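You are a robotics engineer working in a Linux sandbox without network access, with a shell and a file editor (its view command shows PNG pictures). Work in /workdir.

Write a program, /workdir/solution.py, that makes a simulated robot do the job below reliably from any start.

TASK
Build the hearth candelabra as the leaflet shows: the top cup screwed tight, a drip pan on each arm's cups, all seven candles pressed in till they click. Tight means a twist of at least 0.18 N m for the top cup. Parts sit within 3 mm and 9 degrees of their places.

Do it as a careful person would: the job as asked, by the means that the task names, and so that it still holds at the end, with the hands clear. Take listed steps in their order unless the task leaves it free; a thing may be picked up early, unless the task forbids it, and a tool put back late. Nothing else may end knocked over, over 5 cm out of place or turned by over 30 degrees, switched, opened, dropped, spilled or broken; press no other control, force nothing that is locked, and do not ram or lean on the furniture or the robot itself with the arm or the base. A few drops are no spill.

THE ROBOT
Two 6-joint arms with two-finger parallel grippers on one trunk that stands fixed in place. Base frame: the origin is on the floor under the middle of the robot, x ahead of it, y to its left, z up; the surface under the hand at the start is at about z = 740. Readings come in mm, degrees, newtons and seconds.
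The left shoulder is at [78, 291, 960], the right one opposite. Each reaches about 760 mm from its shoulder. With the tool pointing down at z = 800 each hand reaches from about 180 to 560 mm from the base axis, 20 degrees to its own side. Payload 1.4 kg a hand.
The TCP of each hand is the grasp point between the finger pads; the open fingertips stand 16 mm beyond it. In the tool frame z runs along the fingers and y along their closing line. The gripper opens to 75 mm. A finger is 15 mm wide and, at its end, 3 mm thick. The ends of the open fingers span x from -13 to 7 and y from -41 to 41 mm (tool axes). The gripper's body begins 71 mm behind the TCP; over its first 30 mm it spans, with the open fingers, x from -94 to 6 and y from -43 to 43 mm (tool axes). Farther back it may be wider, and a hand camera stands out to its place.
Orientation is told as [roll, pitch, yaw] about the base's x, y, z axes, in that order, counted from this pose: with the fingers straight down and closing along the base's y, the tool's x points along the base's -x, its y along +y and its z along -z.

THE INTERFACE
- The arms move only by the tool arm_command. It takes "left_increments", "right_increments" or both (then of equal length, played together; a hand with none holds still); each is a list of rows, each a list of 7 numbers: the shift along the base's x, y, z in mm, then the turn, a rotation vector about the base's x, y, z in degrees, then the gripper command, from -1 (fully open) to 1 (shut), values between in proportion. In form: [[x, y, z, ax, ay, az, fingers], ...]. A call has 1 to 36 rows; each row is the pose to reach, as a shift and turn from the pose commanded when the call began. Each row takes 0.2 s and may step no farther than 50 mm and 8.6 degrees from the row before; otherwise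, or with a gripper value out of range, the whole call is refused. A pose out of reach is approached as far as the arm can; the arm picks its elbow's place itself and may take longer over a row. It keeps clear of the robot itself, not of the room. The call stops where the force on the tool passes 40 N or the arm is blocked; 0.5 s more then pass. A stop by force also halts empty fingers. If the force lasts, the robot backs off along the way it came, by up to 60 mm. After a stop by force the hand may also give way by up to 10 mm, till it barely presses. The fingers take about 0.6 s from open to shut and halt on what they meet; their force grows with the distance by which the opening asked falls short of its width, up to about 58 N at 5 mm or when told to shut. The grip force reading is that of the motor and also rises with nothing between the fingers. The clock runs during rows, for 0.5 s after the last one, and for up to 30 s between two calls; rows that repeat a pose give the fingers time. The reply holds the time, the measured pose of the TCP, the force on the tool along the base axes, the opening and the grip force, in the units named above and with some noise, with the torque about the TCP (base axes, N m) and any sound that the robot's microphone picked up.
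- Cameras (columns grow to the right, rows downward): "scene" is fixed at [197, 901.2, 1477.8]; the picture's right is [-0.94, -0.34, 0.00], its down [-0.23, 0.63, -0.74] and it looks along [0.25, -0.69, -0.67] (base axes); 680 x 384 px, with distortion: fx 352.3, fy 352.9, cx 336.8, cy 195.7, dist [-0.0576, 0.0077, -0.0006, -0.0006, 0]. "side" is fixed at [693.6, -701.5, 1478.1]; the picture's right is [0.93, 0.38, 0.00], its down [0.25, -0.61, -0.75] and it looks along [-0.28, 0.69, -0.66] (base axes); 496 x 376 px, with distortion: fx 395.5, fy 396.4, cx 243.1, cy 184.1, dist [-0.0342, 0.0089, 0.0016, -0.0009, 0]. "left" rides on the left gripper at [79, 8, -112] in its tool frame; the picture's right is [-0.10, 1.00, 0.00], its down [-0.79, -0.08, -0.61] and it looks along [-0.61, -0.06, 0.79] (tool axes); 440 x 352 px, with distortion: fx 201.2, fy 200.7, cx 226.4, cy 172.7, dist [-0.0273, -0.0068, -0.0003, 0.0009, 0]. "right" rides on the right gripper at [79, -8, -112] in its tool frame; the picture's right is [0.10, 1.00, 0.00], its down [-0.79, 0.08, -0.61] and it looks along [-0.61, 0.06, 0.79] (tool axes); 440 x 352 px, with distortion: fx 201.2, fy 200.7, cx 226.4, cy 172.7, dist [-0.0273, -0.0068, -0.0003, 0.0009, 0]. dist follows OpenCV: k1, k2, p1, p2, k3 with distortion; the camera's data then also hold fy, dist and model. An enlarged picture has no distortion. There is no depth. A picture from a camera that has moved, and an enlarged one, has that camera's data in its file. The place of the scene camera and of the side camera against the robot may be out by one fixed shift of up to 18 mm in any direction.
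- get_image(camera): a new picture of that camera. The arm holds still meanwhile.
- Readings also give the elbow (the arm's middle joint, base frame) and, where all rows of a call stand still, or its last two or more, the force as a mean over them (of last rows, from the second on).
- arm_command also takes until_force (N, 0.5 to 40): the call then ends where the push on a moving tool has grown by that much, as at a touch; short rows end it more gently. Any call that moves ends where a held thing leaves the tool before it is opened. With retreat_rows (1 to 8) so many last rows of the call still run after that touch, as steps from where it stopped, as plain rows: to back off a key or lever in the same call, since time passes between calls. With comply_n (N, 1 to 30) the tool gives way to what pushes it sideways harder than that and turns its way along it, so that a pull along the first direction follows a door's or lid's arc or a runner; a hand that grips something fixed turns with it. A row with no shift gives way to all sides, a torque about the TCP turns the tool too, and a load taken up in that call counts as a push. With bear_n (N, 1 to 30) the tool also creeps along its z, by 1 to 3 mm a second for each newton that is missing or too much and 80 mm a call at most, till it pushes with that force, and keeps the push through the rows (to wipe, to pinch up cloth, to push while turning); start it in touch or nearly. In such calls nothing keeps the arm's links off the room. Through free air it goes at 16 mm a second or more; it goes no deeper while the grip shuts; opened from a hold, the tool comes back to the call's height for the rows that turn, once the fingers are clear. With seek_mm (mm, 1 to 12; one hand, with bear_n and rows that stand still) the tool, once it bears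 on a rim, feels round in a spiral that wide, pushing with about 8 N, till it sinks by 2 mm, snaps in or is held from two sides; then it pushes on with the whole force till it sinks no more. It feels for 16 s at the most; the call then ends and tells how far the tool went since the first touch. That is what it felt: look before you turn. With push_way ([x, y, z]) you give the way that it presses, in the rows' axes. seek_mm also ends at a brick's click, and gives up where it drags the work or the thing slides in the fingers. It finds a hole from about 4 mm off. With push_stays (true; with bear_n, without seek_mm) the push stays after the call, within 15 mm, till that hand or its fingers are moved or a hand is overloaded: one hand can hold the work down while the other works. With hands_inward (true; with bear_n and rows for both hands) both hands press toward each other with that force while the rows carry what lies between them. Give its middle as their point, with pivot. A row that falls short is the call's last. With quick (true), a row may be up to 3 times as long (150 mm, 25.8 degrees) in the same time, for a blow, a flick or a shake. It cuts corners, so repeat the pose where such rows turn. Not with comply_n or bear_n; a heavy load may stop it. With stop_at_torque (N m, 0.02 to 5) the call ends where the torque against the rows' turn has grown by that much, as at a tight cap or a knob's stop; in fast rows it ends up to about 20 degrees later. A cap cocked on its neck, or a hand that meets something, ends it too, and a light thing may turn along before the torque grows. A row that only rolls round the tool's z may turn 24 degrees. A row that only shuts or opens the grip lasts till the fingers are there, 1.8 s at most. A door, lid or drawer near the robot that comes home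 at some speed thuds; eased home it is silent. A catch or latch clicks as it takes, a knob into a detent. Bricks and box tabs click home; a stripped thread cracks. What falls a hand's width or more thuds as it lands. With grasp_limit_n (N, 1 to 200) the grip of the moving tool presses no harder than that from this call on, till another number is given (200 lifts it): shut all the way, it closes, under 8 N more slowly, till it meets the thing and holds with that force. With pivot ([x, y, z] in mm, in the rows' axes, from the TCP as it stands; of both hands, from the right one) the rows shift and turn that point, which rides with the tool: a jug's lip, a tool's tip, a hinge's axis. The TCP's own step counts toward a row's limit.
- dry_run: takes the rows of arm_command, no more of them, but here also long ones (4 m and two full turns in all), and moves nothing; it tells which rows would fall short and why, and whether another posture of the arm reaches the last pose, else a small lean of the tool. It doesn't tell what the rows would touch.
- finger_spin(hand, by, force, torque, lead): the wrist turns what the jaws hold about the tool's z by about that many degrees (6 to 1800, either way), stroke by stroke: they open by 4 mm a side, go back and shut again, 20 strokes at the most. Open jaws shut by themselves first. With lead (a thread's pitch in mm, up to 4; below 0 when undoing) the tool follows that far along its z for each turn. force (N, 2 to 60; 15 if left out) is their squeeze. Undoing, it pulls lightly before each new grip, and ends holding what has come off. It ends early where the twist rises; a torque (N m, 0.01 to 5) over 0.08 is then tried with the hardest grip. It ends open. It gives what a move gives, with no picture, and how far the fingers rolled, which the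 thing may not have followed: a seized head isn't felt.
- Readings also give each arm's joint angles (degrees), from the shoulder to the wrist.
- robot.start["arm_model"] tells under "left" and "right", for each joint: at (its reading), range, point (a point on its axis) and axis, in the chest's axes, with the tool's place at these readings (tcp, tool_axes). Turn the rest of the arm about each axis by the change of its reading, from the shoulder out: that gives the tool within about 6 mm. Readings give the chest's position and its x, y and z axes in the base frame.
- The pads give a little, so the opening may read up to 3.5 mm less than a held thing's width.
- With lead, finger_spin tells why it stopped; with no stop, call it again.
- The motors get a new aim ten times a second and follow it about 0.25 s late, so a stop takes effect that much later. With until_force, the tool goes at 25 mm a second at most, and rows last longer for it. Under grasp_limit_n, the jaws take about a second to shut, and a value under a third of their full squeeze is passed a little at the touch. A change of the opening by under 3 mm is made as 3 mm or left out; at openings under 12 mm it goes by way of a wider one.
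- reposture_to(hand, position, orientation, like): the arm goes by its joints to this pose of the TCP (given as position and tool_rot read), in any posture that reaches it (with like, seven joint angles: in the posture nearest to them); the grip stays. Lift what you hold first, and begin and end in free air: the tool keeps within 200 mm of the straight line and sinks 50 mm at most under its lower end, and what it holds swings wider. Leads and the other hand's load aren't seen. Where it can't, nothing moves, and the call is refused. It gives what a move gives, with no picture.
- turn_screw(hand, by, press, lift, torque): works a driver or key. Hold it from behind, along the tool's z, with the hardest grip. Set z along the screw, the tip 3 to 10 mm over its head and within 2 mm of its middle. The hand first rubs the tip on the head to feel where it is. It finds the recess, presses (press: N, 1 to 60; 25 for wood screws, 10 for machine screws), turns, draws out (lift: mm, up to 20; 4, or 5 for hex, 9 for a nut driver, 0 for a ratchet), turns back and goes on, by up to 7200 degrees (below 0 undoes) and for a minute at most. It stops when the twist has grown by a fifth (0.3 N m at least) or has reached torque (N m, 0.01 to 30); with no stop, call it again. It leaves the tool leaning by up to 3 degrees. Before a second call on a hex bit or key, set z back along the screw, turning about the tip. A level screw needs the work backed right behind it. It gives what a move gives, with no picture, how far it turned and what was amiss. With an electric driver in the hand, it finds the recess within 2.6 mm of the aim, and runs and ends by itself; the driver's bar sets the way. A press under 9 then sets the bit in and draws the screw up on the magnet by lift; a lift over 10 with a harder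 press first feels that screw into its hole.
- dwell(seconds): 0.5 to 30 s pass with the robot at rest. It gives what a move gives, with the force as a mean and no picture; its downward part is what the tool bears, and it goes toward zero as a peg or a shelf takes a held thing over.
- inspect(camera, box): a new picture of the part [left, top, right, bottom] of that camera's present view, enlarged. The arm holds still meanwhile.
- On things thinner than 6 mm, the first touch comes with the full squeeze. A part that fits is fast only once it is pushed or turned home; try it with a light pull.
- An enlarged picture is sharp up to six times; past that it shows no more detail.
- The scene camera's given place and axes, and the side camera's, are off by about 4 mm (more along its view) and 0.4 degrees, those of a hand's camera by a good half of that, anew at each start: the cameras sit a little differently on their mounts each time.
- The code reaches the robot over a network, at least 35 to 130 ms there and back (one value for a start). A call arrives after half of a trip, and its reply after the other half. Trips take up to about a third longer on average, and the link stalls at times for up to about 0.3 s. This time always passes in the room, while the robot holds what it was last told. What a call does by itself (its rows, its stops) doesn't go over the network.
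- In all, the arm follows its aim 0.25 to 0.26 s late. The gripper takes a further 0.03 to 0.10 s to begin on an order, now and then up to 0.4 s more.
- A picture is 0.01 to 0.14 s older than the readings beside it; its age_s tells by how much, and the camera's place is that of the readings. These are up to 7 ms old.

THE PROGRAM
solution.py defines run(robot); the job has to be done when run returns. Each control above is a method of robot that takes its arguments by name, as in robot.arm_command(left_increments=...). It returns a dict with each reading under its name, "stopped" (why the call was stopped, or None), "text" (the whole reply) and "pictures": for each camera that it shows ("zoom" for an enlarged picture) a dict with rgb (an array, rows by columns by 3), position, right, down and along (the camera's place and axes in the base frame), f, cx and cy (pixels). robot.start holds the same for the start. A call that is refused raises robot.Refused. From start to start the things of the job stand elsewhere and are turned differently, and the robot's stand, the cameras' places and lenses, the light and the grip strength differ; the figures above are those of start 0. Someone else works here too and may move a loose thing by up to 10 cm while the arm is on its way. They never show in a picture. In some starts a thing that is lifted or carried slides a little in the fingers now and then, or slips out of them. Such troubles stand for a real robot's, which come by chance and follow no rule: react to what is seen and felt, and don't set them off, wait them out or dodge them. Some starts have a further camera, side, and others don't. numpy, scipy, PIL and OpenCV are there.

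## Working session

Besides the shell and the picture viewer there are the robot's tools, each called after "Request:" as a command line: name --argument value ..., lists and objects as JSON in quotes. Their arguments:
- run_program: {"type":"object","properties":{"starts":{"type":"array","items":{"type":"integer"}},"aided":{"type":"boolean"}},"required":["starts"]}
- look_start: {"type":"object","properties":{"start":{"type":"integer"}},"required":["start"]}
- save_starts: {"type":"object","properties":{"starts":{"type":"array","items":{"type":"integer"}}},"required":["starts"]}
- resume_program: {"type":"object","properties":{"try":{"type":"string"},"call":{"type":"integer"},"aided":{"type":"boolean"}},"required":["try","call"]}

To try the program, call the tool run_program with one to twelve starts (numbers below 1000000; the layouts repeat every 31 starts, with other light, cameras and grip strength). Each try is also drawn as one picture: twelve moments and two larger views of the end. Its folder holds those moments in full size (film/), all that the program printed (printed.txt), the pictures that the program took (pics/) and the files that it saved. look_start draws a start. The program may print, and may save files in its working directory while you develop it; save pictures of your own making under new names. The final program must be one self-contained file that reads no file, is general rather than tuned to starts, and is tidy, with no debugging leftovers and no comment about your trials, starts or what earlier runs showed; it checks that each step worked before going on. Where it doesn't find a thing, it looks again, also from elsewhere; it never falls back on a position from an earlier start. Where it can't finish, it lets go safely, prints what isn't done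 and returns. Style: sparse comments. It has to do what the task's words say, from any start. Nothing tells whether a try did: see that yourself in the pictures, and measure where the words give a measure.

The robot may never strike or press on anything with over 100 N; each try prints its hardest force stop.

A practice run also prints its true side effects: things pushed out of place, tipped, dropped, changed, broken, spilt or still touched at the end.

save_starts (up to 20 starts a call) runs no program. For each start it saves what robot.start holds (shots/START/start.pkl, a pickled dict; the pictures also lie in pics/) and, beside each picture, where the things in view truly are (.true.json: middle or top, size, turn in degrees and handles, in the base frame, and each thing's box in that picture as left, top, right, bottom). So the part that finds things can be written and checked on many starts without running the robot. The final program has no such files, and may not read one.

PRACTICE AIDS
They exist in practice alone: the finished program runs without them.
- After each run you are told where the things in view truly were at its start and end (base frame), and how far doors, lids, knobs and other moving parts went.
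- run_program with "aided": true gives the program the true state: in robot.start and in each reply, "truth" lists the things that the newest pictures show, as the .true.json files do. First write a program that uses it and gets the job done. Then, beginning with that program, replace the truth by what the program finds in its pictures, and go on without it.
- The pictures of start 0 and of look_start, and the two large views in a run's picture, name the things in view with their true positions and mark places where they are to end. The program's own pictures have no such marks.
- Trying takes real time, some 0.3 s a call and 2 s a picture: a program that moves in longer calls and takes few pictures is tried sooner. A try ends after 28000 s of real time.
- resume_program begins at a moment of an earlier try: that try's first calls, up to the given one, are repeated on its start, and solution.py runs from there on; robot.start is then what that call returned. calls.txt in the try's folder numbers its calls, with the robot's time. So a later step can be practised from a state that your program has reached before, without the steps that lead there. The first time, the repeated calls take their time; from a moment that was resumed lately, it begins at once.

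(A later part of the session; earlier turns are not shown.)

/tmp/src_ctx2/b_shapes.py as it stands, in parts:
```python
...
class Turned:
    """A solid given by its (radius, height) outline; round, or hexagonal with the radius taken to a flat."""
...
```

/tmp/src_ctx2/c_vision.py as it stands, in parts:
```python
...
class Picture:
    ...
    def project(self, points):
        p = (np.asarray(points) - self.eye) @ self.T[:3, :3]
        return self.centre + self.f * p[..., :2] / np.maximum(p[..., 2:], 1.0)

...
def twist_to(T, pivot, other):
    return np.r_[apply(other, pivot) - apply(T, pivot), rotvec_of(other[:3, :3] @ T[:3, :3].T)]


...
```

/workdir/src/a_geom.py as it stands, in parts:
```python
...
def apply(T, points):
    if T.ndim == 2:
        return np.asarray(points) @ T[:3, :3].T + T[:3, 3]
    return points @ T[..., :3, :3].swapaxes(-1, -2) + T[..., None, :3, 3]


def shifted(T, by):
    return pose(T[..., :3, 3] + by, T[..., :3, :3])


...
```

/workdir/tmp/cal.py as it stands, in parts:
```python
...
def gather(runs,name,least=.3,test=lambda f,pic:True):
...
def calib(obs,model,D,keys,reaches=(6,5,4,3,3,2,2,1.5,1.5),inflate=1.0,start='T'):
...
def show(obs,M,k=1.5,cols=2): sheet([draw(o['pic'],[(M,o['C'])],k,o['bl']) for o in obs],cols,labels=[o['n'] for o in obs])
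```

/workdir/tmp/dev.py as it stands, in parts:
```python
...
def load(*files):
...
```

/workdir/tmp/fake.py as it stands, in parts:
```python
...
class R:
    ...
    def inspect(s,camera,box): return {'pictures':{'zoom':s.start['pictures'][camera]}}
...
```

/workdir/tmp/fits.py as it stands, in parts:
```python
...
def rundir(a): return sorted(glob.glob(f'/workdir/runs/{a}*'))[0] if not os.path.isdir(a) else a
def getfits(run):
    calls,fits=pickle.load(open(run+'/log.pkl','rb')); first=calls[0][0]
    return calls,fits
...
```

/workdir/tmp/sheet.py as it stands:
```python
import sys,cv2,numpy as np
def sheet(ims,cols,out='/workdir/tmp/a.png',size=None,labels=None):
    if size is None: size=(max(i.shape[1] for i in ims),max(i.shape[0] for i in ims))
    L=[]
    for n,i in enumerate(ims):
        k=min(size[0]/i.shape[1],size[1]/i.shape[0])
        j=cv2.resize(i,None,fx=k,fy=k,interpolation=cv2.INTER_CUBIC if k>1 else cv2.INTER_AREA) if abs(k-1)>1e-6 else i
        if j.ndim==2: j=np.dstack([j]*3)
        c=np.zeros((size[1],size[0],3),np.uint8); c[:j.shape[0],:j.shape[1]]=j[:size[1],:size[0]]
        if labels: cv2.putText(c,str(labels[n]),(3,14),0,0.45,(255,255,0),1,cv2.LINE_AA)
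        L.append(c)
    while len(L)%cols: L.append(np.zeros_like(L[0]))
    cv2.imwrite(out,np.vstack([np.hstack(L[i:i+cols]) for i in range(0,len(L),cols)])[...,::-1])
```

```bash
cd /workdir && cat exp/dev_base.py exp/e11.py exp/e13.py exp/e15.py; cat tmp/fake.py; cat tmp/fits.py; ls tmp runs
```

```text
import pickle, traceback, time, io, os
np.set_printoptions(precision=2, suppress=True, linewidth=170)
class Rec:
    """Logs calls."""
    def __init__(s, robot):
        s.r=robot; s.start=robot.start; s.Refused=robot.Refused; s.calls=[]; s.notes=[]; s.n=0; s.truth=robot.start.get('truth'); s.fits=[]; s.t=robot.start.get('t',0)
    def __getattr__(s, name):
        if name.startswith('__'): raise AttributeError(name)
        def call(**k):
            s.n+=1
            r=getattr(s.r,name)(**k)
            if r.get('truth'): s.truth=r['truth']
            s.t=r.get('t',s.t)
            s.calls.append((s.n,name,k,{a:({c:{x:y for x,y in p.items() if x!='rgb'} for c,p in b.items()} if a=='pictures' and b else b) for a,b in r.items()}))
            if r.get('stopped'): say('STOP',name,r['stopped'])
            snd=[l for l in r.get('text','').split('\n') if 'sound' in l.lower() or 'heard' in l.lower()]
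            if snd: say('SOUND',snd)
            return r
        return call
REC=None
def say(*a):
    REC.notes.append(f'[{REC.n} {REC.t:.0f}s] '+' '.join(('%.2f'%x if isinstance(x,float) else str(x)) for x in a))
_locate=locate
def locate(pic,solids,T,pivot,spread,blockers=(),is_round=False):
    f=_locate(pic,solids,T,pivot,spread,blockers,is_round)
    name=next((k.name for k in globals().values() if isinstance(k,Kind) and k.solids is solids),None) or next((k.name for k in ARMS if k.solids is solids),'gripper')
    d=twist_to(T,pivot,f.T)
    say('  fit',name,'sup %.2f n %d'%(f.support,f.count),'d',d.round(1),'sd',np.sqrt(spread.diagonal()).round(1))
    REC.fits.append(dict(n=REC.n,name=name,cam=pic.T.copy(),T0=T.copy(),T=f.T.copy(),support=f.support,pivot=pivot,spread=spread,blockers=[(next((k.name for k in KINDS_ALL if k.solids is s),None) or ('g',round(2*abs(s[1].corners[0,1]))),w.copy()) for s,w in blockers]))
    return f
KINDS_ALL=[k for k in list(globals().values()) if isinstance(k,Kind)]+ARMS
_upd=Belief.update
def upd(s,*a,**k):
    ok=_upd(s,*a,**k)
    if not ok: say('  GATED')
    return ok
Belief.update=upd
class Pk(pickle.Pickler):
    def persistent_id(s,o):
        if isinstance(o,Rec): return 'robot'
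        if isinstance(o,Kind): return 'kind:'+o.name
        if isinstance(o,type) and o.__name__ in globals() and globals()[o.__name__] is o and o.__module__==Kind.__module__: return 'class:'+o.__name__
    def reducer_override(s,o):
        if type(o).__module__==Kind.__module__ and not isinstance(o,type) and hasattr(o,'__dict__') and not callable(o):
            return object.__new__,(type(o),),o.__dict__
        return NotImplemented
class Upk(pickle.Unpickler):
    def persistent_load(s,k):
        if k=='robot': return REC
        if k.startswith('kind:'): return next(x for x in KINDS_ALL if x.name==k[5:])
        return globals()[k[6:]]
def snap(b,tag=''):
    with open(f'snap_{REC.n}.pkl','wb') as f: Pk(f).dump(b)
    say('SNAP',REC.n,tag)
def unsnap(path):
    b=Upk(open(path,'rb')).load(); REC.n=int(path.split('_')[-1][:-4]); return b
def from_truth(b,start):
    import json,glob
    seen={}
    for f in glob.glob(f'/workdir/shots/{start%31}/pics/*.true.json'):
        for t in json.load(open(f))['things']: seen[(t['name'],tuple(t['centre']))]=t
    K={'candelabra foot':FOOT,'brass sleeve':SLEEVE,'drip pan':PAN,'top cup':CUP,'long iron arm':ARMS[0],'medium iron arm':ARMS[1],'short iron arm':ARMS[2]}
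    cs=[]
    for t in seen.values():
        x,y,z=t['centre']; R=about('z',t['yaw'])
        if t['name']=='top cup': R=R@about('y',90); b.add(CUP,pose(vec(x,y,TABLE+15.7)-R[:,2]*20.5,R))
        elif t['name'] in K: b.add(K[t['name']],pose((x,y,TABLE),R))
        elif t['name']=='dinner candle': cs.append((vec(x,y,TABLE),R))
    p,R=max(cs,key=lambda c:c[0][1]); rack=b.add(RACK,pose(p,R)@pose((78,26,0)))
    for h in RACK_HOLES[:7]: b.add(CANDLE,rack.T@pose(h),rack,SEATED)
def of(b,kind): return [t for t in b.things if t.kind is kind]
def err(h,T): return twist_to(T,np.zeros(3),h.pose).round(1)
def force(h): return np.array(h.reply[h.side+'_contact_force'])
def truth(name): return [(t['centre'],t['yaw'],t['tilt']) for t in REC.truth if t['name']==name] if isinstance(REC.truth,list) else [(t['centre'],t['yaw'],t['tilt']) for t in REC.truth['things'] if t['name']==name]
def run(robot):
    global REC
    REC=Rec(robot); t0=time.time()
    try: main(REC)
    except Exception: say(traceback.format_exc()[-900:]); print(REC.notes[-1][-500:])
    finally:
        open('notes.txt','w').write('\n'.join(REC.notes)+'\n'); pickle.dump((REC.calls,REC.fits),open('log.pkl','wb')); print('calls',REC.n,'real',int(time.time()-t0),'cpu',int(time.process_time()))

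def at(b,kind,x,y): return min(of(b,kind),key=lambda t:np.hypot(t.middle[0]-x,t.middle[1]-y))
def shot(robot,name=None,P=None,span=110,cam='side',start=0):
    if P is None: robot.get_image(camera=cam)
    else:
        pic=Picture(pickle.load(open(f'/workdir/shots/{start}/start.pkl','rb'))['pictures'][cam]); u=pic.project(np.array(P,float)); s=span*pic.scale(np.array(P,float))
        robot.inspect(camera=cam,box=[float(v) for v in (u[0]-s,u[1]-s*.75,u[0]+s,u[1]+s*.75)])
    if name: say('TRUTH',name,truth(name))
def traced(cls,*names):
    for name in names:
        def wrap_(f,name=name):
            def g(s,*a,**k):
                r=f(s,*a,**k)
                T=next((x for x in a if isinstance(x,np.ndarray) and x.shape==(4,4)),None); h=s if isinstance(s,Hand) else next((x for x in a if isinstance(x,Hand)),None)
                say('   ',name,h.side[0] if h else '',*([T[:3,3].round(0),'err',err(h,T),'F',force(h).round(0)] if T is not None and h else [x for x in a if isinstance(x,(int,float))]),*(['w',h.width] if name=='fingers' else []))
                return r
            return g
        setattr(cls,name,wrap_(getattr(cls,name)))
traced(Hand,"slide","settle","fingers","resync"); traced(Bench,'travel')
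def thread(b,thing,foot,seat):
    gaps=np.array([g for g in (0,15,30,45) if g==0 or seat[2,3]+g<140])
    target=Target(foot,raised(seat,gaps)[:,None]@thing.kind.spins,ROD_TOP+14,gaps[:,None]/15)
    plan=b.plan(thing,target); say('plan',plan.merit,plan.hand.side,plan.grasp.cost); hand=plan.hand
    b.pick(thing,plan); place=b.carry(hand,target)
    b.measure(hand,thing); b.measure(hand,foot)
    b.aim(hand,foot,at_height(place,ROD_TOP+6),())
    for z in (164,max(143,place[2,3]-3),place[2,3]-2): say('short',b.lower(hand,foot,at_height(place,z),2 if z>140 else 4))
    assert (hand.held.pose-foot.pose@place)[2,3]<4
    b.let_go(hand,foot.pose@at_height(place,seat[2,3]),foot,SEATED)
    hand.slide(raised(hand.pose,ROD_TOP+14-place[2,3])); b.measure(hand,thing); say('seated',thing.T[:3,3])
def main(robot):
    b=unsnap('/workdir/runs/015_start0/snap_283.pkl'); L,R=b.hands
    L.command=reading(robot.start,'left'); L.bias*=0; L.resync(); say('resynced',L.reply['left_position'],L.command[:3,3])
    foot=of(b,FOOT)[0]; arm=of(b,ARMS[2])[0]
    thread(b,arm,foot,pose((0,0,148),about('z',180))); shot(robot,'short iron arm',foot.middle); snap(b)
    cup=of(b,CUP)[0]
    target=Target(foot,pose((0,0,162))@CUP.spins,ROD_TOP+14,0,CUP.grasps[:1])
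    t0=time.time(); stops=find_moves(b,cup,target); say('moves',[x.places[0,:3,3] for x in stops],time.time()-t0)
    for stop in stops:
        plan=b.plan(cup,stop); say('plan',plan.merit,plan.hand.side,plan.grasp.cost); say(b.move(cup,plan,stop),cup.pose[:3,3]); shot(robot,'top cup',cup.middle); snap(b)
    plan=b.plan(cup,target); hand=plan.hand; say('plan',plan.merit,plan.hand.side)
    b.pick(cup,plan); place=b.carry(hand,target)
    b.measure(hand,cup); b.measure(hand,foot); say('held',cup.T[:3,3],rotvec_of(cup.T[:3,:3]@TOOL_DOWN))
    b.aim(hand,foot,at_height(place,ROD_TOP+5),(),0.6); snap(b)
    for z in (172,168,164): say('short',b.lower(hand,foot,at_height(place,z),1.5),force(hand))
    shot(robot,'top cup',foot.middle+[0,0,80],50); snap(b)
def tr(): return [(t['centre'][2],t['yaw']) for t in REC.truth if t['name'] in('top cup','candelabra foot')]
def main(robot):
    b=unsnap('/workdir/runs/018_start0/snap_382.pkl'); L,R=b.hands; h=L
    foot=of(b,FOOT)[0]; cup=of(b,CUP)[0]
    out=bearing(foot.pose[:3,3]-shoulder('left'))
    def roll(): return wrap(bearing(-h.pose[:3,0])-out)
    def stroke(z0,z1,last,step,**o):
        n=int(abs(last-roll())/step)+1; k=np.arange(1,n+1)/n
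        P=apply(foot.pose,np.outer(z0+(z1-z0)*k,UP)); poses=pose(P,about('z',out+roll()+(last-roll())*k)@TOOL_DOWN)
        ok=h.follow(h.joints(poses),**o); return ok,err(h,poses[-1]),h.reply['left_wrist_torque'][2],force(h)
    z=169.5
    say('first',stroke(z+17,z+16,-113,10)); b.let_go(h,cup.pose,foot,SEATED); z-=.4
    for i in range(12):
        h.fingers(54); say('back',stroke(z+34,z+37,113,14)[1])
        h.fingers(0,grasp_limit_n=12); w=h.width
        r=stroke(z+37,z+36,-113,12,stop_at_torque=0.12); z-=.78
        robot.get_image(camera='left'); say('turn',i,w,r,roll(),tr())
        if not r[0]: break
    h.fingers(54); say('back',stroke(199,199,40,14)[1]); h.resync(); h.reach(pose(apply(foot.pose,(0,0,199)),h.pose[:3,:3]),1.5); snap(b)
    h.fingers(0,grasp_limit_n=200); r0=roll(); say('w',h.width,h.reply['left_finger_force'])
    for i in range(1,16):
        T=pose(apply(foot.pose,(0,0,199)),about('z',out+r0-i*1.2)@TOOL_DOWN); h.send([h.joints(T)]*3)
        if i%3==0: robot.get_image(camera='left')
        say('cmd',-i*1.2,'got',roll()-r0,'tq',h.reply['left_wrist_torque'],force(h),tr() if i%3==0 else '')
import re
def extra(r): return [l for l in r['text'].split('\n') if not re.match(r'(left|right|chest|t:)',l)],[(k,r[k]) for k in r if not re.match(r'(left|right|chest|t$|text|truth|pictures|stopped)',k)]
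def tr(name,P):
    c=[t for t in REC.truth if t['name']==name]
    return min(((t['centre'],t['tilt']) for t in c),key=lambda t:np.linalg.norm(t[0]-P)) if c else None
def best(b,kind,seat):
    ps=[(b.plan(t,seat),t) for t in of(b,kind) if t.parent is None or t.parent.kind is RACK]
    return max((p for p in ps if p[0]),key=lambda p:p[0].merit)
def main(robot):
    b=unsnap('/workdir/runs/020_start0/snap_467.pkl'); L,R=b.hands; REC.n=488
    foot=of(b,FOOT)[0]; cup=of(b,CUP)[0]; cup.T=pose((0,0,162))
    L.take(robot.start); L.command=reading(robot.start,'left'); L.resync(); L.fingers(54); L.slide(raised(L.pose,40)); b.measure(L,cup); b.park(L)
    socks=[(of(b,k)[0],e*ARM_SPANS[k.name]) for k in ARMS for e in(-1,1)]
    for arm,x in socks:
        seat=Seat(PAN,arm,pose((x,0,FLANGE_TOP)),SOCKET_TOP)
        plan,pan=best(b,PAN,seat); hand=plan.hand; say('PAN',arm.kind.name,x,hand.side,plan.merit,plan.grasp.cost)
        b.pick(pan,plan); place=b.carry(hand,seat)
        b.belief.doubt(arm,vec(.2,.2,.3,.3,.3,1),1); b.measure(hand,pan); look_at_seat(b,hand,seat)
        aim(b,hand,seat,at_height(place,seat.mouth+6),0.8)
        s=lower(hand,seat,place,seat.mouth-10,1.5); say('short',s)
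        if s>5: hand.settle(seat.frame@at_height(place,seat.mouth-10)@inv(pan.T),2,1); say('shaken',height_on(hand,seat))
        s=lower(hand,seat,place,FLANGE_TOP-2,3); say('short',s)
        b.let_go(hand,seat.frame@place,arm,SEATED); hand.slide(raised(hand.pose,45)); b.measure(hand,pan); say('seated',pan.T[:3,3],tr('drip pan',pan.middle))
    snap(b)
    for arm,x in socks[:2]:
        seat=Seat(CANDLE,arm,pose((x,0,SOCKET_FLOOR)),SOCKET_TOP)
        plan,c=best(b,CANDLE,seat); hand=plan.hand; say('CANDLE',arm.kind.name,x,hand.side,plan.merit,plan.grasp.cost)
        b.pick(c,plan); place=b.carry(hand,seat)
        b.belief.doubt(arm,vec(.2,.2,.3,.3,.3,1),1); b.measure(hand,c); look_at_seat(b,hand,seat)
        aim(b,hand,seat,at_height(place,seat.mouth+6),0.8)
        s=lower(hand,seat,place,seat.mouth-12,1.5); say('short',s); snap(b)
        if s>6: return
        for F in range(0,28,2):
            q=hand.joints(seat.frame@place@inv(c.T)); hand.send([q]*3,push=F)
            say('push',F,'h',height_on(hand,seat),'F',force(hand),'err',err(hand,seat.frame@place@inv(c.T)),extra(hand.reply))
            if 'click' in hand.reply['text']: break
        hand.send([q]*3); b.let_go(hand,seat.frame@place,arm,SEATED); hand.slide(raised(hand.pose,50)); b.measure(hand,c); say('seated',c.T[:3,3],tr('dinner candle',c.middle),tr('candelabra foot',foot.middle))
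    snap(b)
"""A crude offline robot: kinematics only, with perfect sight, to catch plain errors before a real run."""
import pickle,sys,numpy as np,os,traceback
from scipy.spatial.transform import Rotation
os.makedirs('/tmp/fake',exist_ok=True); os.chdir('/tmp/fake')
g={'__name__':'sol'}; exec(compile(open('/workdir/solution.py').read(),'solution.py','exec'),g)
g['Bench'].measure=lambda *a,**k:True
g['Bench'].calibrate=lambda *a,**k:True
g['FRICTION']*=0; g['SHAKE']*=0; g['BIAS_LIMIT']*=0; g['SAG']*=0; g['STIFFNESS']*=1e6
_pick=g['Bench'].pick
def pick(s,thing,plan): R.w=plan.grasp.width; return _pick(s,thing,plan)
g['Bench'].pick=pick
_un=g['unsnap']
def unsnap(p):
    b=_un(p)
    for h in b.hands: R.me.T[h.side]=h.command.copy(); h.bias*=0
    R.me.start.update(R.me.reply())
    return b
g['unsnap']=unsnap
class R:
    w=0
    class Refused(Exception): pass
    def __init__(s,n):
        R.me=s; s.start=pickle.load(open(f'/workdir/shots/{n}/start.pkl','rb')); s.start['truth']=[]; s.state={k:v for k,v in s.start.items() if k!='pictures'}; s.T={h:g['reading'](s.start,h) for h in g['SIDE']}
    def reply(s):
        for h,T in s.T.items():
            s.state[h+'_position']=list(T[:3,3]); s.state[h+'_tool_rot']=list(Rotation.from_matrix(T[:3,:3]@g['TOOL_DOWN']).as_euler('xyz',degrees=True))
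        return dict(s.state,stopped=None,text='')
    def arm_command(s,**k):
        for h in s.T:
            if h+'_increments' in k:
                r=k[h+'_increments'][-1]; s.T[h]=g['pose'](s.T[h][:3,3]+r[:3],g['turn'](r[3:6])@s.T[h][:3,:3]); s.state[h+'_gripper_width']=(1-r[6])*37.5 or R.w-1
        return s.reply()
    def reposture_to(s,**k): return s.reply()
    dwell=finger_spin=reposture_to
    def get_image(s,camera): return {'pictures':{camera:s.start['pictures'][camera]}}
    def inspect(s,camera,box): return {'pictures':{'zoom':s.start['pictures'][camera]}}
if __name__=='__main__': g['run'](R(int(sys.argv[1]) if len(sys.argv)>1 else 0))
"""fits.py RUN n1 n2 ... | name : draws logged fits"""
from dev import *
load('src/a_geom.py','src/b_shapes.py','src/c_vision.py','src/d_parts.py')
KINDS={k.name:k for k in [v for v in list(globals().values()) if isinstance(v,Kind)]+ARMS}
def rundir(a): return sorted(glob.glob(f'/workdir/runs/{a}*'))[0] if not os.path.isdir(a) else a
def getfits(run):
    calls,fits=pickle.load(open(run+'/log.pkl','rb')); first=calls[0][0]
    return calls,fits
def picof(run,f):
    pic=Picture(readpic(picmap(run)[f['n']])); pic.T=f['cam']; return pic
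@functools.lru_cache(None)
def picmap(run):
    calls,_=getfits(run); ns=[c[0] for c in calls if c[1] in('inspect','get_image')]
    fs=sorted((f for f in glob.glob(run+'/pics/*.png') if not os.path.basename(f).startswith('000')),key=lambda f:int(os.path.basename(f).split('_')[0]))
    return dict(zip(ns[::-1],fs[::-1]))
def solids_of(n): return KINDS[n].solids if n in KINDS else gripper_solids(75 if n=='gripper' else n[1])
def blockers_of(f): return [(solids_of(n),w) for n,w in f['blockers']]
if __name__=='__main__':
    run=rundir(sys.argv[1]); calls,fits=getfits(run)
    sel=[f for f in fits if str(f['n']) in sys.argv[2:] or f['name'] in sys.argv[2:] or (sys.argv[2]=='bad' and f['support']<.5)][:12]
    k=1.5 if len(sel)<=4 else 1.2 if len(sel)<=6 else 1
    sheet([draw(picof(run,f),[(solids_of(f['name']),f['T'])],k,blockers_of(f)) for f in sel],2 if len(sel)<=4 else 3 if len(sel)<=9 else 4,labels=['%d %s %.2f'%(f['n'],f['name'],f['support']) for f in sel])
runs:
003_start9
004_start0
005_start0
005_start31
006_start0
006_start31
007_start0
008_start0
009_start0
010_start0
011_start0
011_start5
012_start0
013_start0
014_start0
015_start0
016_start0
017_start0
018_start0
019_start0
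020_start0
021_start0
022_start0
023_start0

tmp:
D.pkl
a.png
b.png
c1.py
cal.py
calls.py
cam.pkl
d1.py
dev.py
dims.py
fake.py
fits.py
kin0.py
m0.png
m1.png
m2.png
m3.png
models.py
mont.py
sheet.py
sol.py
t1.py
t2.py
t3.py
t4.py
t5.py
t6.py
t7.py
t8.py
truth.py
```

```bash
cd /workdir && tail -45 runs/023_start0/notes.txt | cut -c1-260; ls runs/023_start0 runs/023_start0/film; cat tmp/cal.py tmp/c1.py tmp/dev.py
```

```text
[685 1688s]   aim [ 0.61 -0.57 -0.96 -0.18  0.03 -0.  ] [0.29 0.63 0.71 0.64 0.36 1.51]
[687 1696s]     settle r [290. 155. 916.] err [-0.  -0.8  2.   0.  -0.  -0.1] F [-0.  1. -0.]
[688 1696s]   fit long arm sup 0.75 n 551 d [-0.8 -0.3 -0.1 -0.  -0.   0.1] sd [1.2 1.5 1.4 0.3 0.3 0.2]
[688 1696s]   aim [ 0.81 -0.48  2.18  0.06 -0.11 -0.17] [0.29 0.64 0.72 0.64 0.35 1.51]
[690 1705s]     settle r [290. 155. 916.] err [ 0.7  0.4  1.  -0.1 -0.1 -0. ] F [ 0.  0. -0.]
[691 1705s]   fit long arm sup 0.75 n 559 d [-0.7 -0.1  0.1 -0.1 -0.  -0. ] sd [0.9 1.4 1.3 0.3 0.2 0.2]
[691 1705s]   aim [ 1.5   0.31  0.97 -0.09 -0.17 -0.04] [0.29 0.63 0.72 0.63 0.35 1.51]
[693 1714s]     settle r [290. 155. 916.] err [ 0.2 -0.4 -1.2 -0.2  0.1 -0.2] F [0. 2. 0.]
[694 1714s]   fit long arm sup 0.75 n 551 d [-0.4 -0.3 -0.2  0.  -0.1  0. ] sd [1.2 1.5 1.1 0.3 0.2 0.2]
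[694 1714s]   aim [ 0.47 -0.39 -0.97 -0.13  0.08 -0.18] [0.29 0.62 0.7  0.63 0.35 1.51]
[695 1718s]     slide r [290. 155. 898.] err [-1.2 -2.8  3.5 -0.7  0.3 -0.1] F [-1. -2.  2.]
[695 1718s] short 3.52
[695 1718s] SNAP 695 
[696 1719s] push 0 h 31.01 F [1.5 1.7 6.5] err [-1.4 -2.6 13.  -0.7  0.3 -0.1] ([], [])
[697 1720s] push 2 h 30.28 F [1.9 2.5 7.5] err [-1.5 -3.3 12.3 -0.2  0.1 -0.2] ([], [])
[698 1722s] push 4 h 29.68 F [0.6 1.4 8.6] err [-1.4 -3.4 11.7 -0.2  0.1 -0.2] ([], [])
[699 1723s] push 6 h 29.00 F [0.  0.9 9.2] err [-1.5 -3.6 11.  -0.3  0.3 -0.1] ([], [])
[700 1724s] push 8 h 28.21 F [ 0.4  1.9 14.3] err [-2.2 -3.5 10.2 -0.4  0.2 -0.2] ([], [])
[701 1725s] push 10 h 27.60 F [ 0.2  1.8 13.5] err [-2.3 -3.6  9.6 -0.4  0.3 -0.1] ([], [])
[702 1727s] push 12 h 26.63 F [ 0.   2.6 13.8] err [-2.  -3.7  8.6 -0.4  0.4 -0.1] ([], [])
[703 1728s] push 14 h 26.01 F [-0.3  2.9 19.8] err [-2.6 -3.7  8.  -0.4  0.4 -0.1] ([], [])
[704 1729s] push 16 h 24.83 F [-0.5  1.2 19.7] err [-2.9 -4.2  6.8 -0.5  0.4 -0.1] ([], [])
[705 1730s] push 18 h 23.87 F [-0.7  0.1 19.2] err [-2.9 -4.7  5.9 -0.7  0.6 -0.1] ([], [])
[706 1732s] push 20 h 22.43 F [-0.7 -0.4 22.2] err [-3.3 -5.5  4.5 -1.   0.7 -0.1] ([], [])
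[707 1733s] push 22 h 20.32 F [-1.8  0.6 24. ] err [-4.  -6.6  2.4 -1.3  1.  -0. ] ([], [])
[708 1734s] push 24 h 16.70 F [-0.2  1.1 24.3] err [-4.8 -7.2 -1.2 -1.7  1.1 -0. ] ([], [])
[709 1736s] push 26 h 14.07 F [-0.2  2.6 25.2] err [-5.3 -7.  -3.9 -1.9  1.3 -0. ] ([], [])
[710 1736s] ile "solution.py", line 1333, in run
    try: main(REC)
         ~~~~^^^^^
  File "solution.py", line 1394, in main
    hand.send([q]*3); b.let_go(hand,seat.frame@place,arm,SEATED); hand.slide(raised(hand.pose,50)); b.measure(hand,c); say('seated',c.T[:3,3],tr('dinner candle',c.middle),tr('candelabra foot',foot.middle))
    ~~~~~~~~~^^^^^^^
  File "solution.py", line 744, in send
    self.take(self.robot.arm_command(**{self.side + "_increments": rows}, quick=True, **options))
              ~~~~~~~~~~~~~~~~~~~~~~^^^^^^^^^^^^^^^^^^^^^^^^^^^^^^^^^^^^^^^^^^^^^^^^^^^^^^^^^^^^
  File "solution.py", line 1266, in call
    r=getattr(s.r,name)(**k)
           ~~~~~~~~~~~~^^
Refused: row 1 steps farther than a row can; nothing moved

runs/023_start0:
calls.txt
film
film.png
log.pkl
notes.txt
pics
printed.txt
snap_664.pkl
snap_695.pkl
solution.py

runs/023_start0/film:
00_1174s.png
01_1236s.png
02_1236s.png
03_1301s.png
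04_1372s.png
05_1447s.png
06_1447s.png
07_1528s.png
08_1609s.png
09_1696s.png
10_1696s.png
11_1736s.png
"""dimension calibration from logged fits"""
from fits import *
def gather(runs,name,least=.3,test=lambda f,pic:True):
    obs=[]
    for r in runs:
        run=rundir(r); _,fits=getfits(run)
        for f in fits:
            if f['name']==name and f['support']>least:
                pic=picof(run,f)
                if test(f,pic): obs.append(dict(f,pic=pic,bl=blockers_of(f),run=r))
    return obs
def calib(obs,model,D,keys,reaches=(6,5,4,3,3,2,2,1.5,1.5),inflate=1.0,start='T'):
    D=dict(D); keys=keys.split()
    for o in obs: o['C']=o[start]
    for reach in reaches:
        M=model(**D); Mk=[model(**{**D,k:D[k]+1e-4}) for k in keys]
        H=np.eye(len(keys))*.5; g=np.zeros(len(keys)); sup=[]
        for o in obs:
            pic=o['pic']; S=np.linalg.inv(o['spread']*inflate+np.eye(6)*.01)
            f=refine(pic,M,o['C'],o['pivot'],o['T0'],S,o['bl'],(reach,reach)); T=o['C']=f.T; sup.append(f.support)
            eye=apply(inv(T),pic.eye); step=4/pic.scale(apply(T,o['pivot']))
            al=lambda m:np.concatenate([e for s in m for e in s.edges(eye,step)])
            E=al(M); ok=pic.sees(apply(T,E[:,:3]))&~hidden(E[:,:3],eye,M)
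            for a,b in o['bl']: ok&=~hidden(apply(T,E[:,:3]),pic.eye,a,b)
            if ok.sum()<20: continue
            P,uv,n=in_picture(pic,E[ok],T); off,clear=edge_offsets(pic,uv,n,reach); Jd=[]
            for m in Mk:
                e=al(m); Jd.append(((pic.project(apply(T,e[ok,:3]))-uv)*n).sum(1)/1e-4 if len(e)==len(E) else 0*off)
            Jd=np.array(Jd).T; Jd[np.abs(Jd)>100]=0
            depth=(P-pic.eye)@pic.T[:3,2]; pull=np.c_[n*pic.f,-(n*(uv-pic.centre)).sum(1)]/depth[:,None]@pic.T[:3,:3].T
            J=np.c_[pull,np.radians(np.cross(P-apply(T,o['pivot']),pull))]
            w=clear/(1+(off/(reach*.6))**2)**2/reach**2
            A=J.T@(J*w[:,None])+S; B=J.T@(Jd*w[:,None]); K=np.linalg.solve(A,B)
            H+=Jd.T@(Jd*w[:,None])-B.T@K; g+=Jd.T@(w*off)-K.T@(J.T@(w*off)+S@twist_to(T,o['pivot'],o['T0']))
        for k,v in zip(keys,np.linalg.solve(H,g)): D[k]+=1.3*v
    print(' '.join('%s=%.2f(%.2f)'%(k,D[k],s) for k,s in zip(keys,np.sqrt(np.diag(np.linalg.inv(H))))),'support',np.array(sup))
    print('along view',np.array([twist_to(o['T0'],o['pivot'],o['C'])[:3]@unit(apply(o['C'],o['pivot'])-o['pic'].eye) for o in obs]).round(1))
    return D
def show(obs,M,k=1.5,cols=2): sheet([draw(o['pic'],[(M,o['C'])],k,o['bl']) for o in obs],cols,labels=[o['n'] for o in obs])
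from cal import *
def foot(R=70,c0=1.5,h=25,c=2,o=24,oh=1.5,rz=33,a=7,z0=153,z1=159,t=5,s=3.8,top=174,sc=1.2):
    return [Turned([(0,0),(R-c0,0),(R,c0),(R,h-c),(R-c,h),(0,h)]),Turned([(0,h),(o,h),(o,h+oh),(12,rz),(0,rz)],plain=(3,)),
     Turned([(0,rz),(a,rz),(a,z0),(t,z1),(0,z1)],hexagon=True),Turned([(0,z1),(s,z1),(s,top-sc),(s-sc,top),(0,top)])]
import inspect
D={k:v.default for k,v in inspect.signature(foot).parameters.items()}
obs=gather(['009','010'],'foot')
D=calib(obs,foot,D,'c0 h c o oh rz a z0 z1 t s sc',reaches=(10,8,8,6,6,5,4,3,3,2,2,1.5,1.5),start='T0')
show([obs[i] for i in(2,4,7,8,9,10)],foot(**D),1.3,3)
import sys,pickle,glob,os,time
sys.path.insert(0,'/workdir/tmp')
from sheet import sheet
def load(*files):
    g=sys._getframe(1).f_globals
    for f in files: exec(compile(open('/workdir/'+f).read(),f,'exec'),g)
    g['np'].set_printoptions(precision=2,suppress=True,linewidth=170)
    def draw(pic,items,k=1.5,blockers=()):
        cv2=g['cv2'];np=g['np']
        im=cv2.resize(pic.rgb,None,fx=k,fy=k,interpolation=cv2.INTER_CUBIC)
        for n,(solids,T) in enumerate(items):
            E=g['visible_edges'](pic,solids,T,blockers,7/k)
            for u in pic.project(g['apply'](T,E[:,:3])):
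                cv2.circle(im,tuple(int(round(v*16)) for v in (u+.5)*k-.5),12,[(255,0,0),(0,255,255),(255,0,255)][n%3],-1,cv2.LINE_AA,4)
        return im
    g['draw']=draw
def lastrun(start=None):
    return sorted(glob.glob('/workdir/runs/*'+(f'_start{start}' if start is not None else '')),key=os.path.getmtime)[-1]
def readpic(path):
    import json,cv2
    d=json.load(open(path.replace('.png','.json'))); d['rgb']=cv2.imread(path)[...,::-1].copy(); return d
```

View /workdir/runs/023_start0/film.png

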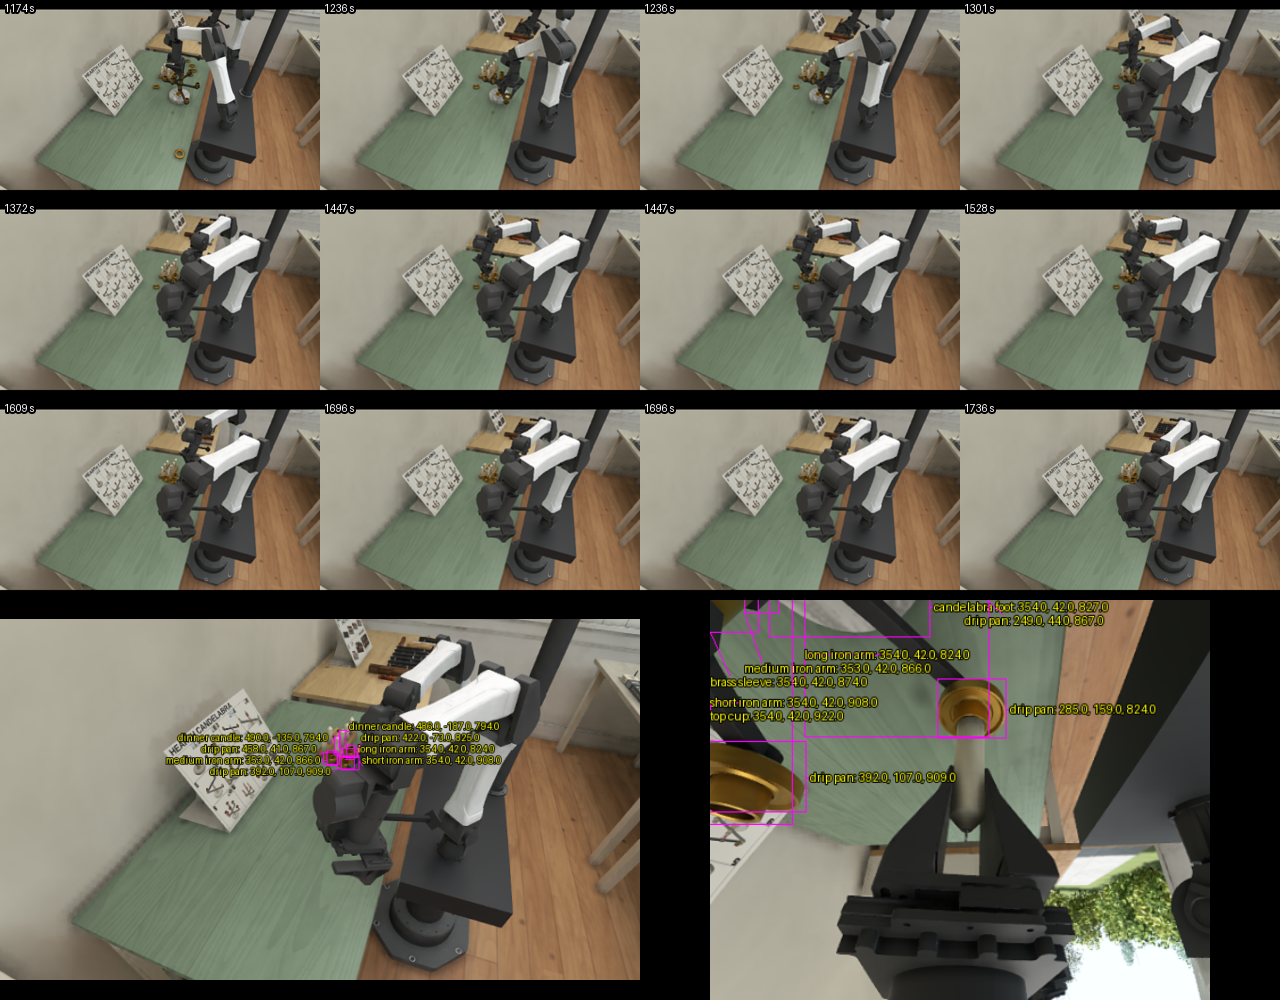

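```bash
cd /workdir && grep -n -A22 "CANDLE" runs/023_start0/notes.txt | cut -c1-200 | head -40; python3 tmp/fits.py 023 candle
```

```text
193:[664 1630s] CANDLE long arm -135.00 right -0.71 0.44
194-[666 1636s]     resync r
195-[666 1636s]     travel r [ 535. -244.  859.] err [ 0.7  0.6  4.4  0.3 -0.6  0.1] F [-2.  0.  1.]
196-[667 1636s]   fit candle sup 0.78 n 169 d [ 2.1 -1.4  4.7  0.  -0.3 -0. ] sd [2.2 2.1 1.6 1.2 1.3 2. ]
197-[668 1638s]     slide r [ 536. -244.  851.] err [ 4.   2.   7.5  0.1 -1.4  0.1] F [-0. -0.  0.]
198-[670 1646s]     settle r [ 536. -244.  851.] err [-0.1  0.4 -0.8 -0.1  0.2  0. ] F [ 1.  0. -0.]
199-[671 1650s]     slide r [ 536. -244.  814.] err [ 2.1  0.3  7.2  0.  -0.6  0. ] F [-2.  0. -1.]
200-[673 1658s]     settle r [ 536. -244.  814.] err [ 1.1 -0.4  0.4 -0.  -0.  -0.1] F [-0.  0.  0.]
201-[674 1659s]     fingers r 0 w 19.00
202-[675 1662s]     slide r [ 537. -244.  855.] err [ 1.5  0.1 -1.8 -0.   0.3 -0.1] F [ 4.  0. -1.]
203-[678 1674s]     resync r
204-[678 1674s]     travel r [294. 161. 927.] err [-0.4  1.1  8.   0.7 -0.5 -0.1] F [0. 1. 0.]
205-[679 1674s]   fit candle sup 0.54 n 157 d [ 0.6  2.3  3.2 -3.6  0.8 -0. ] sd [1.6 2.9 2.  2.9 1.7 1.5]
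206-[680 1674s]   fit long arm sup 0.77 n 637 d [-3.3 -2.2  0.4  0.3 -0.   1. ] sd [2.9 2.3 1.9 0.5 0.5 1.1]
207-[681 1679s]     settle r [290. 155. 916.] err [-2.7 -1.4 -1.6 -0.3  0.2  0.2] F [2. 2. 0.]
208-[682 1679s]   fit long arm sup 0.78 n 530 d [-0.9 -1.4  0.3  0.1  0.  -0. ] sd [1.4 1.8 1.6 0.4 0.3 0.3]
209-[682 1679s]   aim [-2.13 -0.55 -1.77 -0.26  0.08  0.21] [0.3  0.65 0.74 0.65 0.37 1.51]
210-[684 1688s]     settle r [290. 155. 916.] err [ 0.1 -0.7 -1.3 -0.2  0.1  0. ] F [-0. -0. -1.]
211-[685 1688s]   fit long arm sup 0.76 n 547 d [-0.6 -0.4 -0.3 -0.   0.  -0.1] sd [1.1 1.5 1.3 0.3 0.2 0.3]
212-[685 1688s]   aim [ 0.61 -0.57 -0.96 -0.18  0.03 -0.  ] [0.29 0.63 0.71 0.64 0.36 1.51]
213-[687 1696s]     settle r [290. 155. 916.] err [-0.  -0.8  2.   0.  -0.  -0.1] F [-0.  1. -0.]
214-[688 1696s]   fit long arm sup 0.75 n 551 d [-0.8 -0.3 -0.1 -0.  -0.   0.1] sd [1.2 1.5 1.4 0.3 0.3 0.2]
215-[688 1696s]   aim [ 0.81 -0.48  2.18  0.06 -0.11 -0.17] [0.29 0.64 0.72 0.64 0.35 1.51]
```

View /workdir/tmp/a.png

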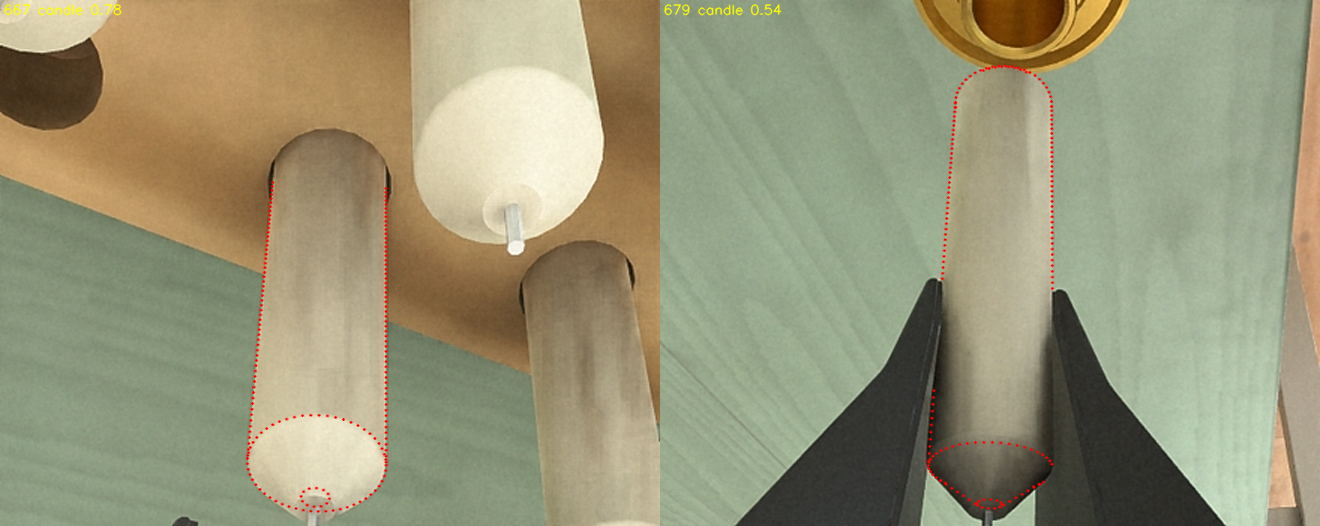

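```bash
cd /workdir && python3 - <<'E'
import json,glob,pickle
for f in sorted(glob.glob('shots/0/pics/*.true.json'))[:1]:
    d=json.load(open(f)); print(d.keys())
    for t in d['things']: print({k:v for k,v in t.items() if k!='box'})
calls,fits=pickle.load(open('runs/023_start0/log.pkl','rb'))
print(calls[-2][3]['text'])
E
```

```text
dict_keys(['time_s', 'things'])
{'name': 'candelabra foot', 'centre': [483.0, 116.0, 827.0], 'size': [140.0, 140.0, 174.0], 'yaw': 91.0, 'tilt': 0, 'foot_top_z': [740.0, 914.0]}
{'name': 'brass sleeve', 'centre': [242.0, 247.0, 754.0], 'size': [25.0, 25.0, 28.0], 'yaw': 20.0, 'tilt': 0, 'foot_top_z': [740.0, 768.0]}
{'name': 'long iron arm', 'centre': [515.0, 433.0, 760.0], 'size': [306.0, 36.0, 40.0], 'yaw': 0.0, 'tilt': 0, 'foot_top_z': [740.0, 780.0]}
{'name': 'brass sleeve', 'centre': [450.0, 263.0, 754.0], 'size': [25.0, 25.0, 28.0], 'yaw': 71.0, 'tilt': 0, 'foot_top_z': [740.0, 768.0]}
{'name': 'medium iron arm', 'centre': [473.0, 339.0, 760.0], 'size': [246.0, 36.0, 40.0], 'yaw': 1.0, 'tilt': 0, 'foot_top_z': [740.0, 780.0]}
{'name': 'brass sleeve', 'centre': [359.0, 53.0, 754.0], 'size': [25.0, 25.0, 28.0], 'yaw': 158.0, 'tilt': 0, 'foot_top_z': [740.0, 768.0]}
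{'name': 'short iron arm', 'centre': [344.0, 578.0, 760.0], 'size': [186.0, 36.0, 40.0], 'yaw': 23.0, 'tilt': 0, 'foot_top_z': [740.0, 780.0]}
{'name': 'drip pan', 'centre': [281.0, 10.0, 745.0], 'size': [52.0, 52.0, 10.0], 'yaw': 154.0, 'tilt': 0, 'foot_top_z': [740.0, 750.0]}
{'name': 'drip pan', 'centre': [430.0, -53.0, 745.0], 'size': [52.0, 52.0, 10.0], 'yaw': 163.0, 'tilt': 0, 'foot_top_z': [740.0, 750.0]}
{'name': 'drip pan', 'centre': [343.0, -252.0, 745.0], 'size': [52.0, 52.0, 10.0], 'yaw': 151.0, 'tilt': 0, 'foot_top_z': [740.0, 750.0]}
{'name': 'drip pan', 'centre': [391.0, 239.0, 745.0], 'size': [52.0, 52.0, 10.0], 'yaw': 92.0, 'tilt': 0, 'foot_top_z': [740.0, 750.0]}
{'name': 'drip pan', 'centre': [356.0, -400.0, 745.0], 'size': [52.0, 52.0, 10.0], 'yaw': 13.0, 'tilt': 0, 'foot_top_z': [740.0, 750.0]}
{'name': 'drip pan', 'centre': [542.0, -8.0, 745.0], 'size': [52.0, 52.0, 10.0], 'yaw': -50.0, 'tilt': 0, 'foot_top_z': [740.0, 750.0]}
{'name': 'top cup', 'centre': [325.0, 203.0, 756.0], 'size': [32.0, 32.0, 41.0], 'yaw': -78.0, 'tilt': 90, 'foot_top_z': [740.0, 772.0]}
{'name': 'dinner candle', 'centre': [490.0, -135.0, 794.0], 'size': [20.0, 20.0, 96.0], 'yaw': -94.0, 'tilt': 0, 'foot_top_z': [746.0, 842.0]}
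{'name': 'dinner candle', 'centre': [486.0, -187.0, 794.0], 'size': [20.0, 20.0, 96.0], 'yaw': -94.0, 'tilt': 0, 'foot_top_z': [746.0, 842.0]}
t: 1734.2
left_position: [243.3, 507.9, 989.1]
left_tool_rot: [0.4, -12.4, 35.2]
left_contact_force: [1.1, 0.1, 0.8]
left_mean force: [-0.13, -0.09, 0.29]
left_wrist_torque: [-0.01, -0.01, 0.03]
left_gripper_width: 67.5
left_finger_force: 0.1
left_joint angles: [-48.0, -0.8, 0.0, 102.4, 66.2, 87.7, -12.5]
left_elbow: [71.0, 311.9, 1223.9]
right_position: [270.7, 161.4, 895.1]
right_tool_rot: [2.1, -25.2, 67.0]
right_contact_force: [-0.2, 1.1, 24.3]
right_mean force: [-0.29, 1.05, 24.55]
right_wrist_torque: [-0.44, 0.04, -0.02]
right_gripper_width: 19.0
right_finger_force: 57.9
right_joint angles: [64.6, 41.4, 0.0, 68.5, 45.0, 86.9, -2.2]
right_elbow: [143.1, -123.8, 1158.1]
right joints allow a turn about the tool's z of: [120.0, -50.0]
chest position: [-0.2, -0.1, 960.1]
chest axes: [[1.0, 0.0, 0.0002], [0.0, 1.0, 0.0001], [-0.0002, -0.0001, 1.0]]
```

```bash
cd /workdir && ls start0 start0/pics && head -c 900 start0/pics/000_scene.json; echo; cat > tmp/c2.py <<'E'
from cal import *
def candle(R=10,c=1,ch=1,h=82,t=4,th=89,w=.9):
    return [Turned([(0,0),(R-c,0),(R,ch),(R,h),(t,th),(0,th)]),Turned([(0,th),(w,th),(w,96),(0,96)],plain=(1,))]
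import inspect
D={k:v.default for k,v in inspect.signature(candle).parameters.items()}
obs=gather(['023'],'candle')
D=calib(obs,candle,D,'h t th w',reaches=(10,8,8,6,6,5,4,3,3,2,2,1.5,1.5),start='T')
for o in obs: print(twist_to(o['T0'],o['pivot'],o['C']))
show(obs,candle(**D),1.5,2)
E
cd tmp && python3 c2.py
```

```text
start0:
pics

start0/pics:
000_left.json
000_left.png
000_right.json
000_right.png
000_scene.json
000_scene.png
000_side.json
000_side.png
{"position": [197.0, 901.2, 1477.8], "right": [-0.9396, -0.3422, 0.0], "down": [-0.231, 0.6341, -0.7379], "along": [0.2525, -0.6934, -0.6749], "f": 352.3, "cx": 336.8, "cy": 195.7, "fy": 352.9, "dist": [-0.0576, 0.0077, -0.0006, -0.0006, 0], "model": "radial", "age_s": 0.053}
h=86.35(0.23) t=4.81(0.17) th=92.57(0.29) w=0.81(0.13) support [0.77 0.65]
along view [-0.2  0.2]
[ 2.06 -1.41  1.42  0.06 -0.31 -0.09]
[ 0.42  1.17  1.06  0.76 -0.07  0.01]
```

```bash
cd /workdir && cat > tmp/c2.py <<'E'
from cal import *
def candle(R=10,c=1,ch=1,h=88,t=4.5,th=95,w=.9,wt=103):
    return [Turned([(0,0),(R-c,0),(R,ch),(R,h),(t,th),(0,th)]),Turned([(0,th),(w,th),(w,wt),(0,wt)],plain=(1,))]
import inspect
D={k:v.default for k,v in inspect.signature(candle).parameters.items()}
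obs=gather(['023'],'candle')
o=dict(obs[0]); 
# neighbour candle in the same picture
run=rundir('023'); 
near=[w for n,w in [f for f in getfits(run)[1] if f['n']==667][0]['blockers'] if n=='candle']
pic=o['pic']; near.sort(key=lambda w:np.linalg.norm(pic.project(apply(w,(0,0,90)))-[340,130]))
o2=dict(o,T0=near[0],T=shifted(near[0],[2,-1.4,0]),bl=[b for b in o['bl'] if not np.allclose(b[1],near[0])]); obs.append(o2)
D=calib(obs,candle,D,'h t th w wt',reaches=(10,8,8,6,6,5,4,3,3,2,2,1.5,1.5),start='T0')
for o in obs: print(twist_to(o['T0'],o['pivot'],o['C']))
show(obs,candle(**D),1.5,2)
E
cd tmp && python3 c2.py
```

```text
h=87.12(0.53) t=2.99(0.06) th=95.33(0.53) w=0.80(0.06) wt=101.39(0.54) support [0.87 0.64 0.79]
along view [0.2 0.7 0.4]
[ 1.95 -1.44  0.86  0.07 -0.35 -0.09]
[ 0.37  0.95  0.04 -0.45  0.23 -0.  ]
[ 2.42 -1.41  0.12  0.   -0.12 -0.07]
```

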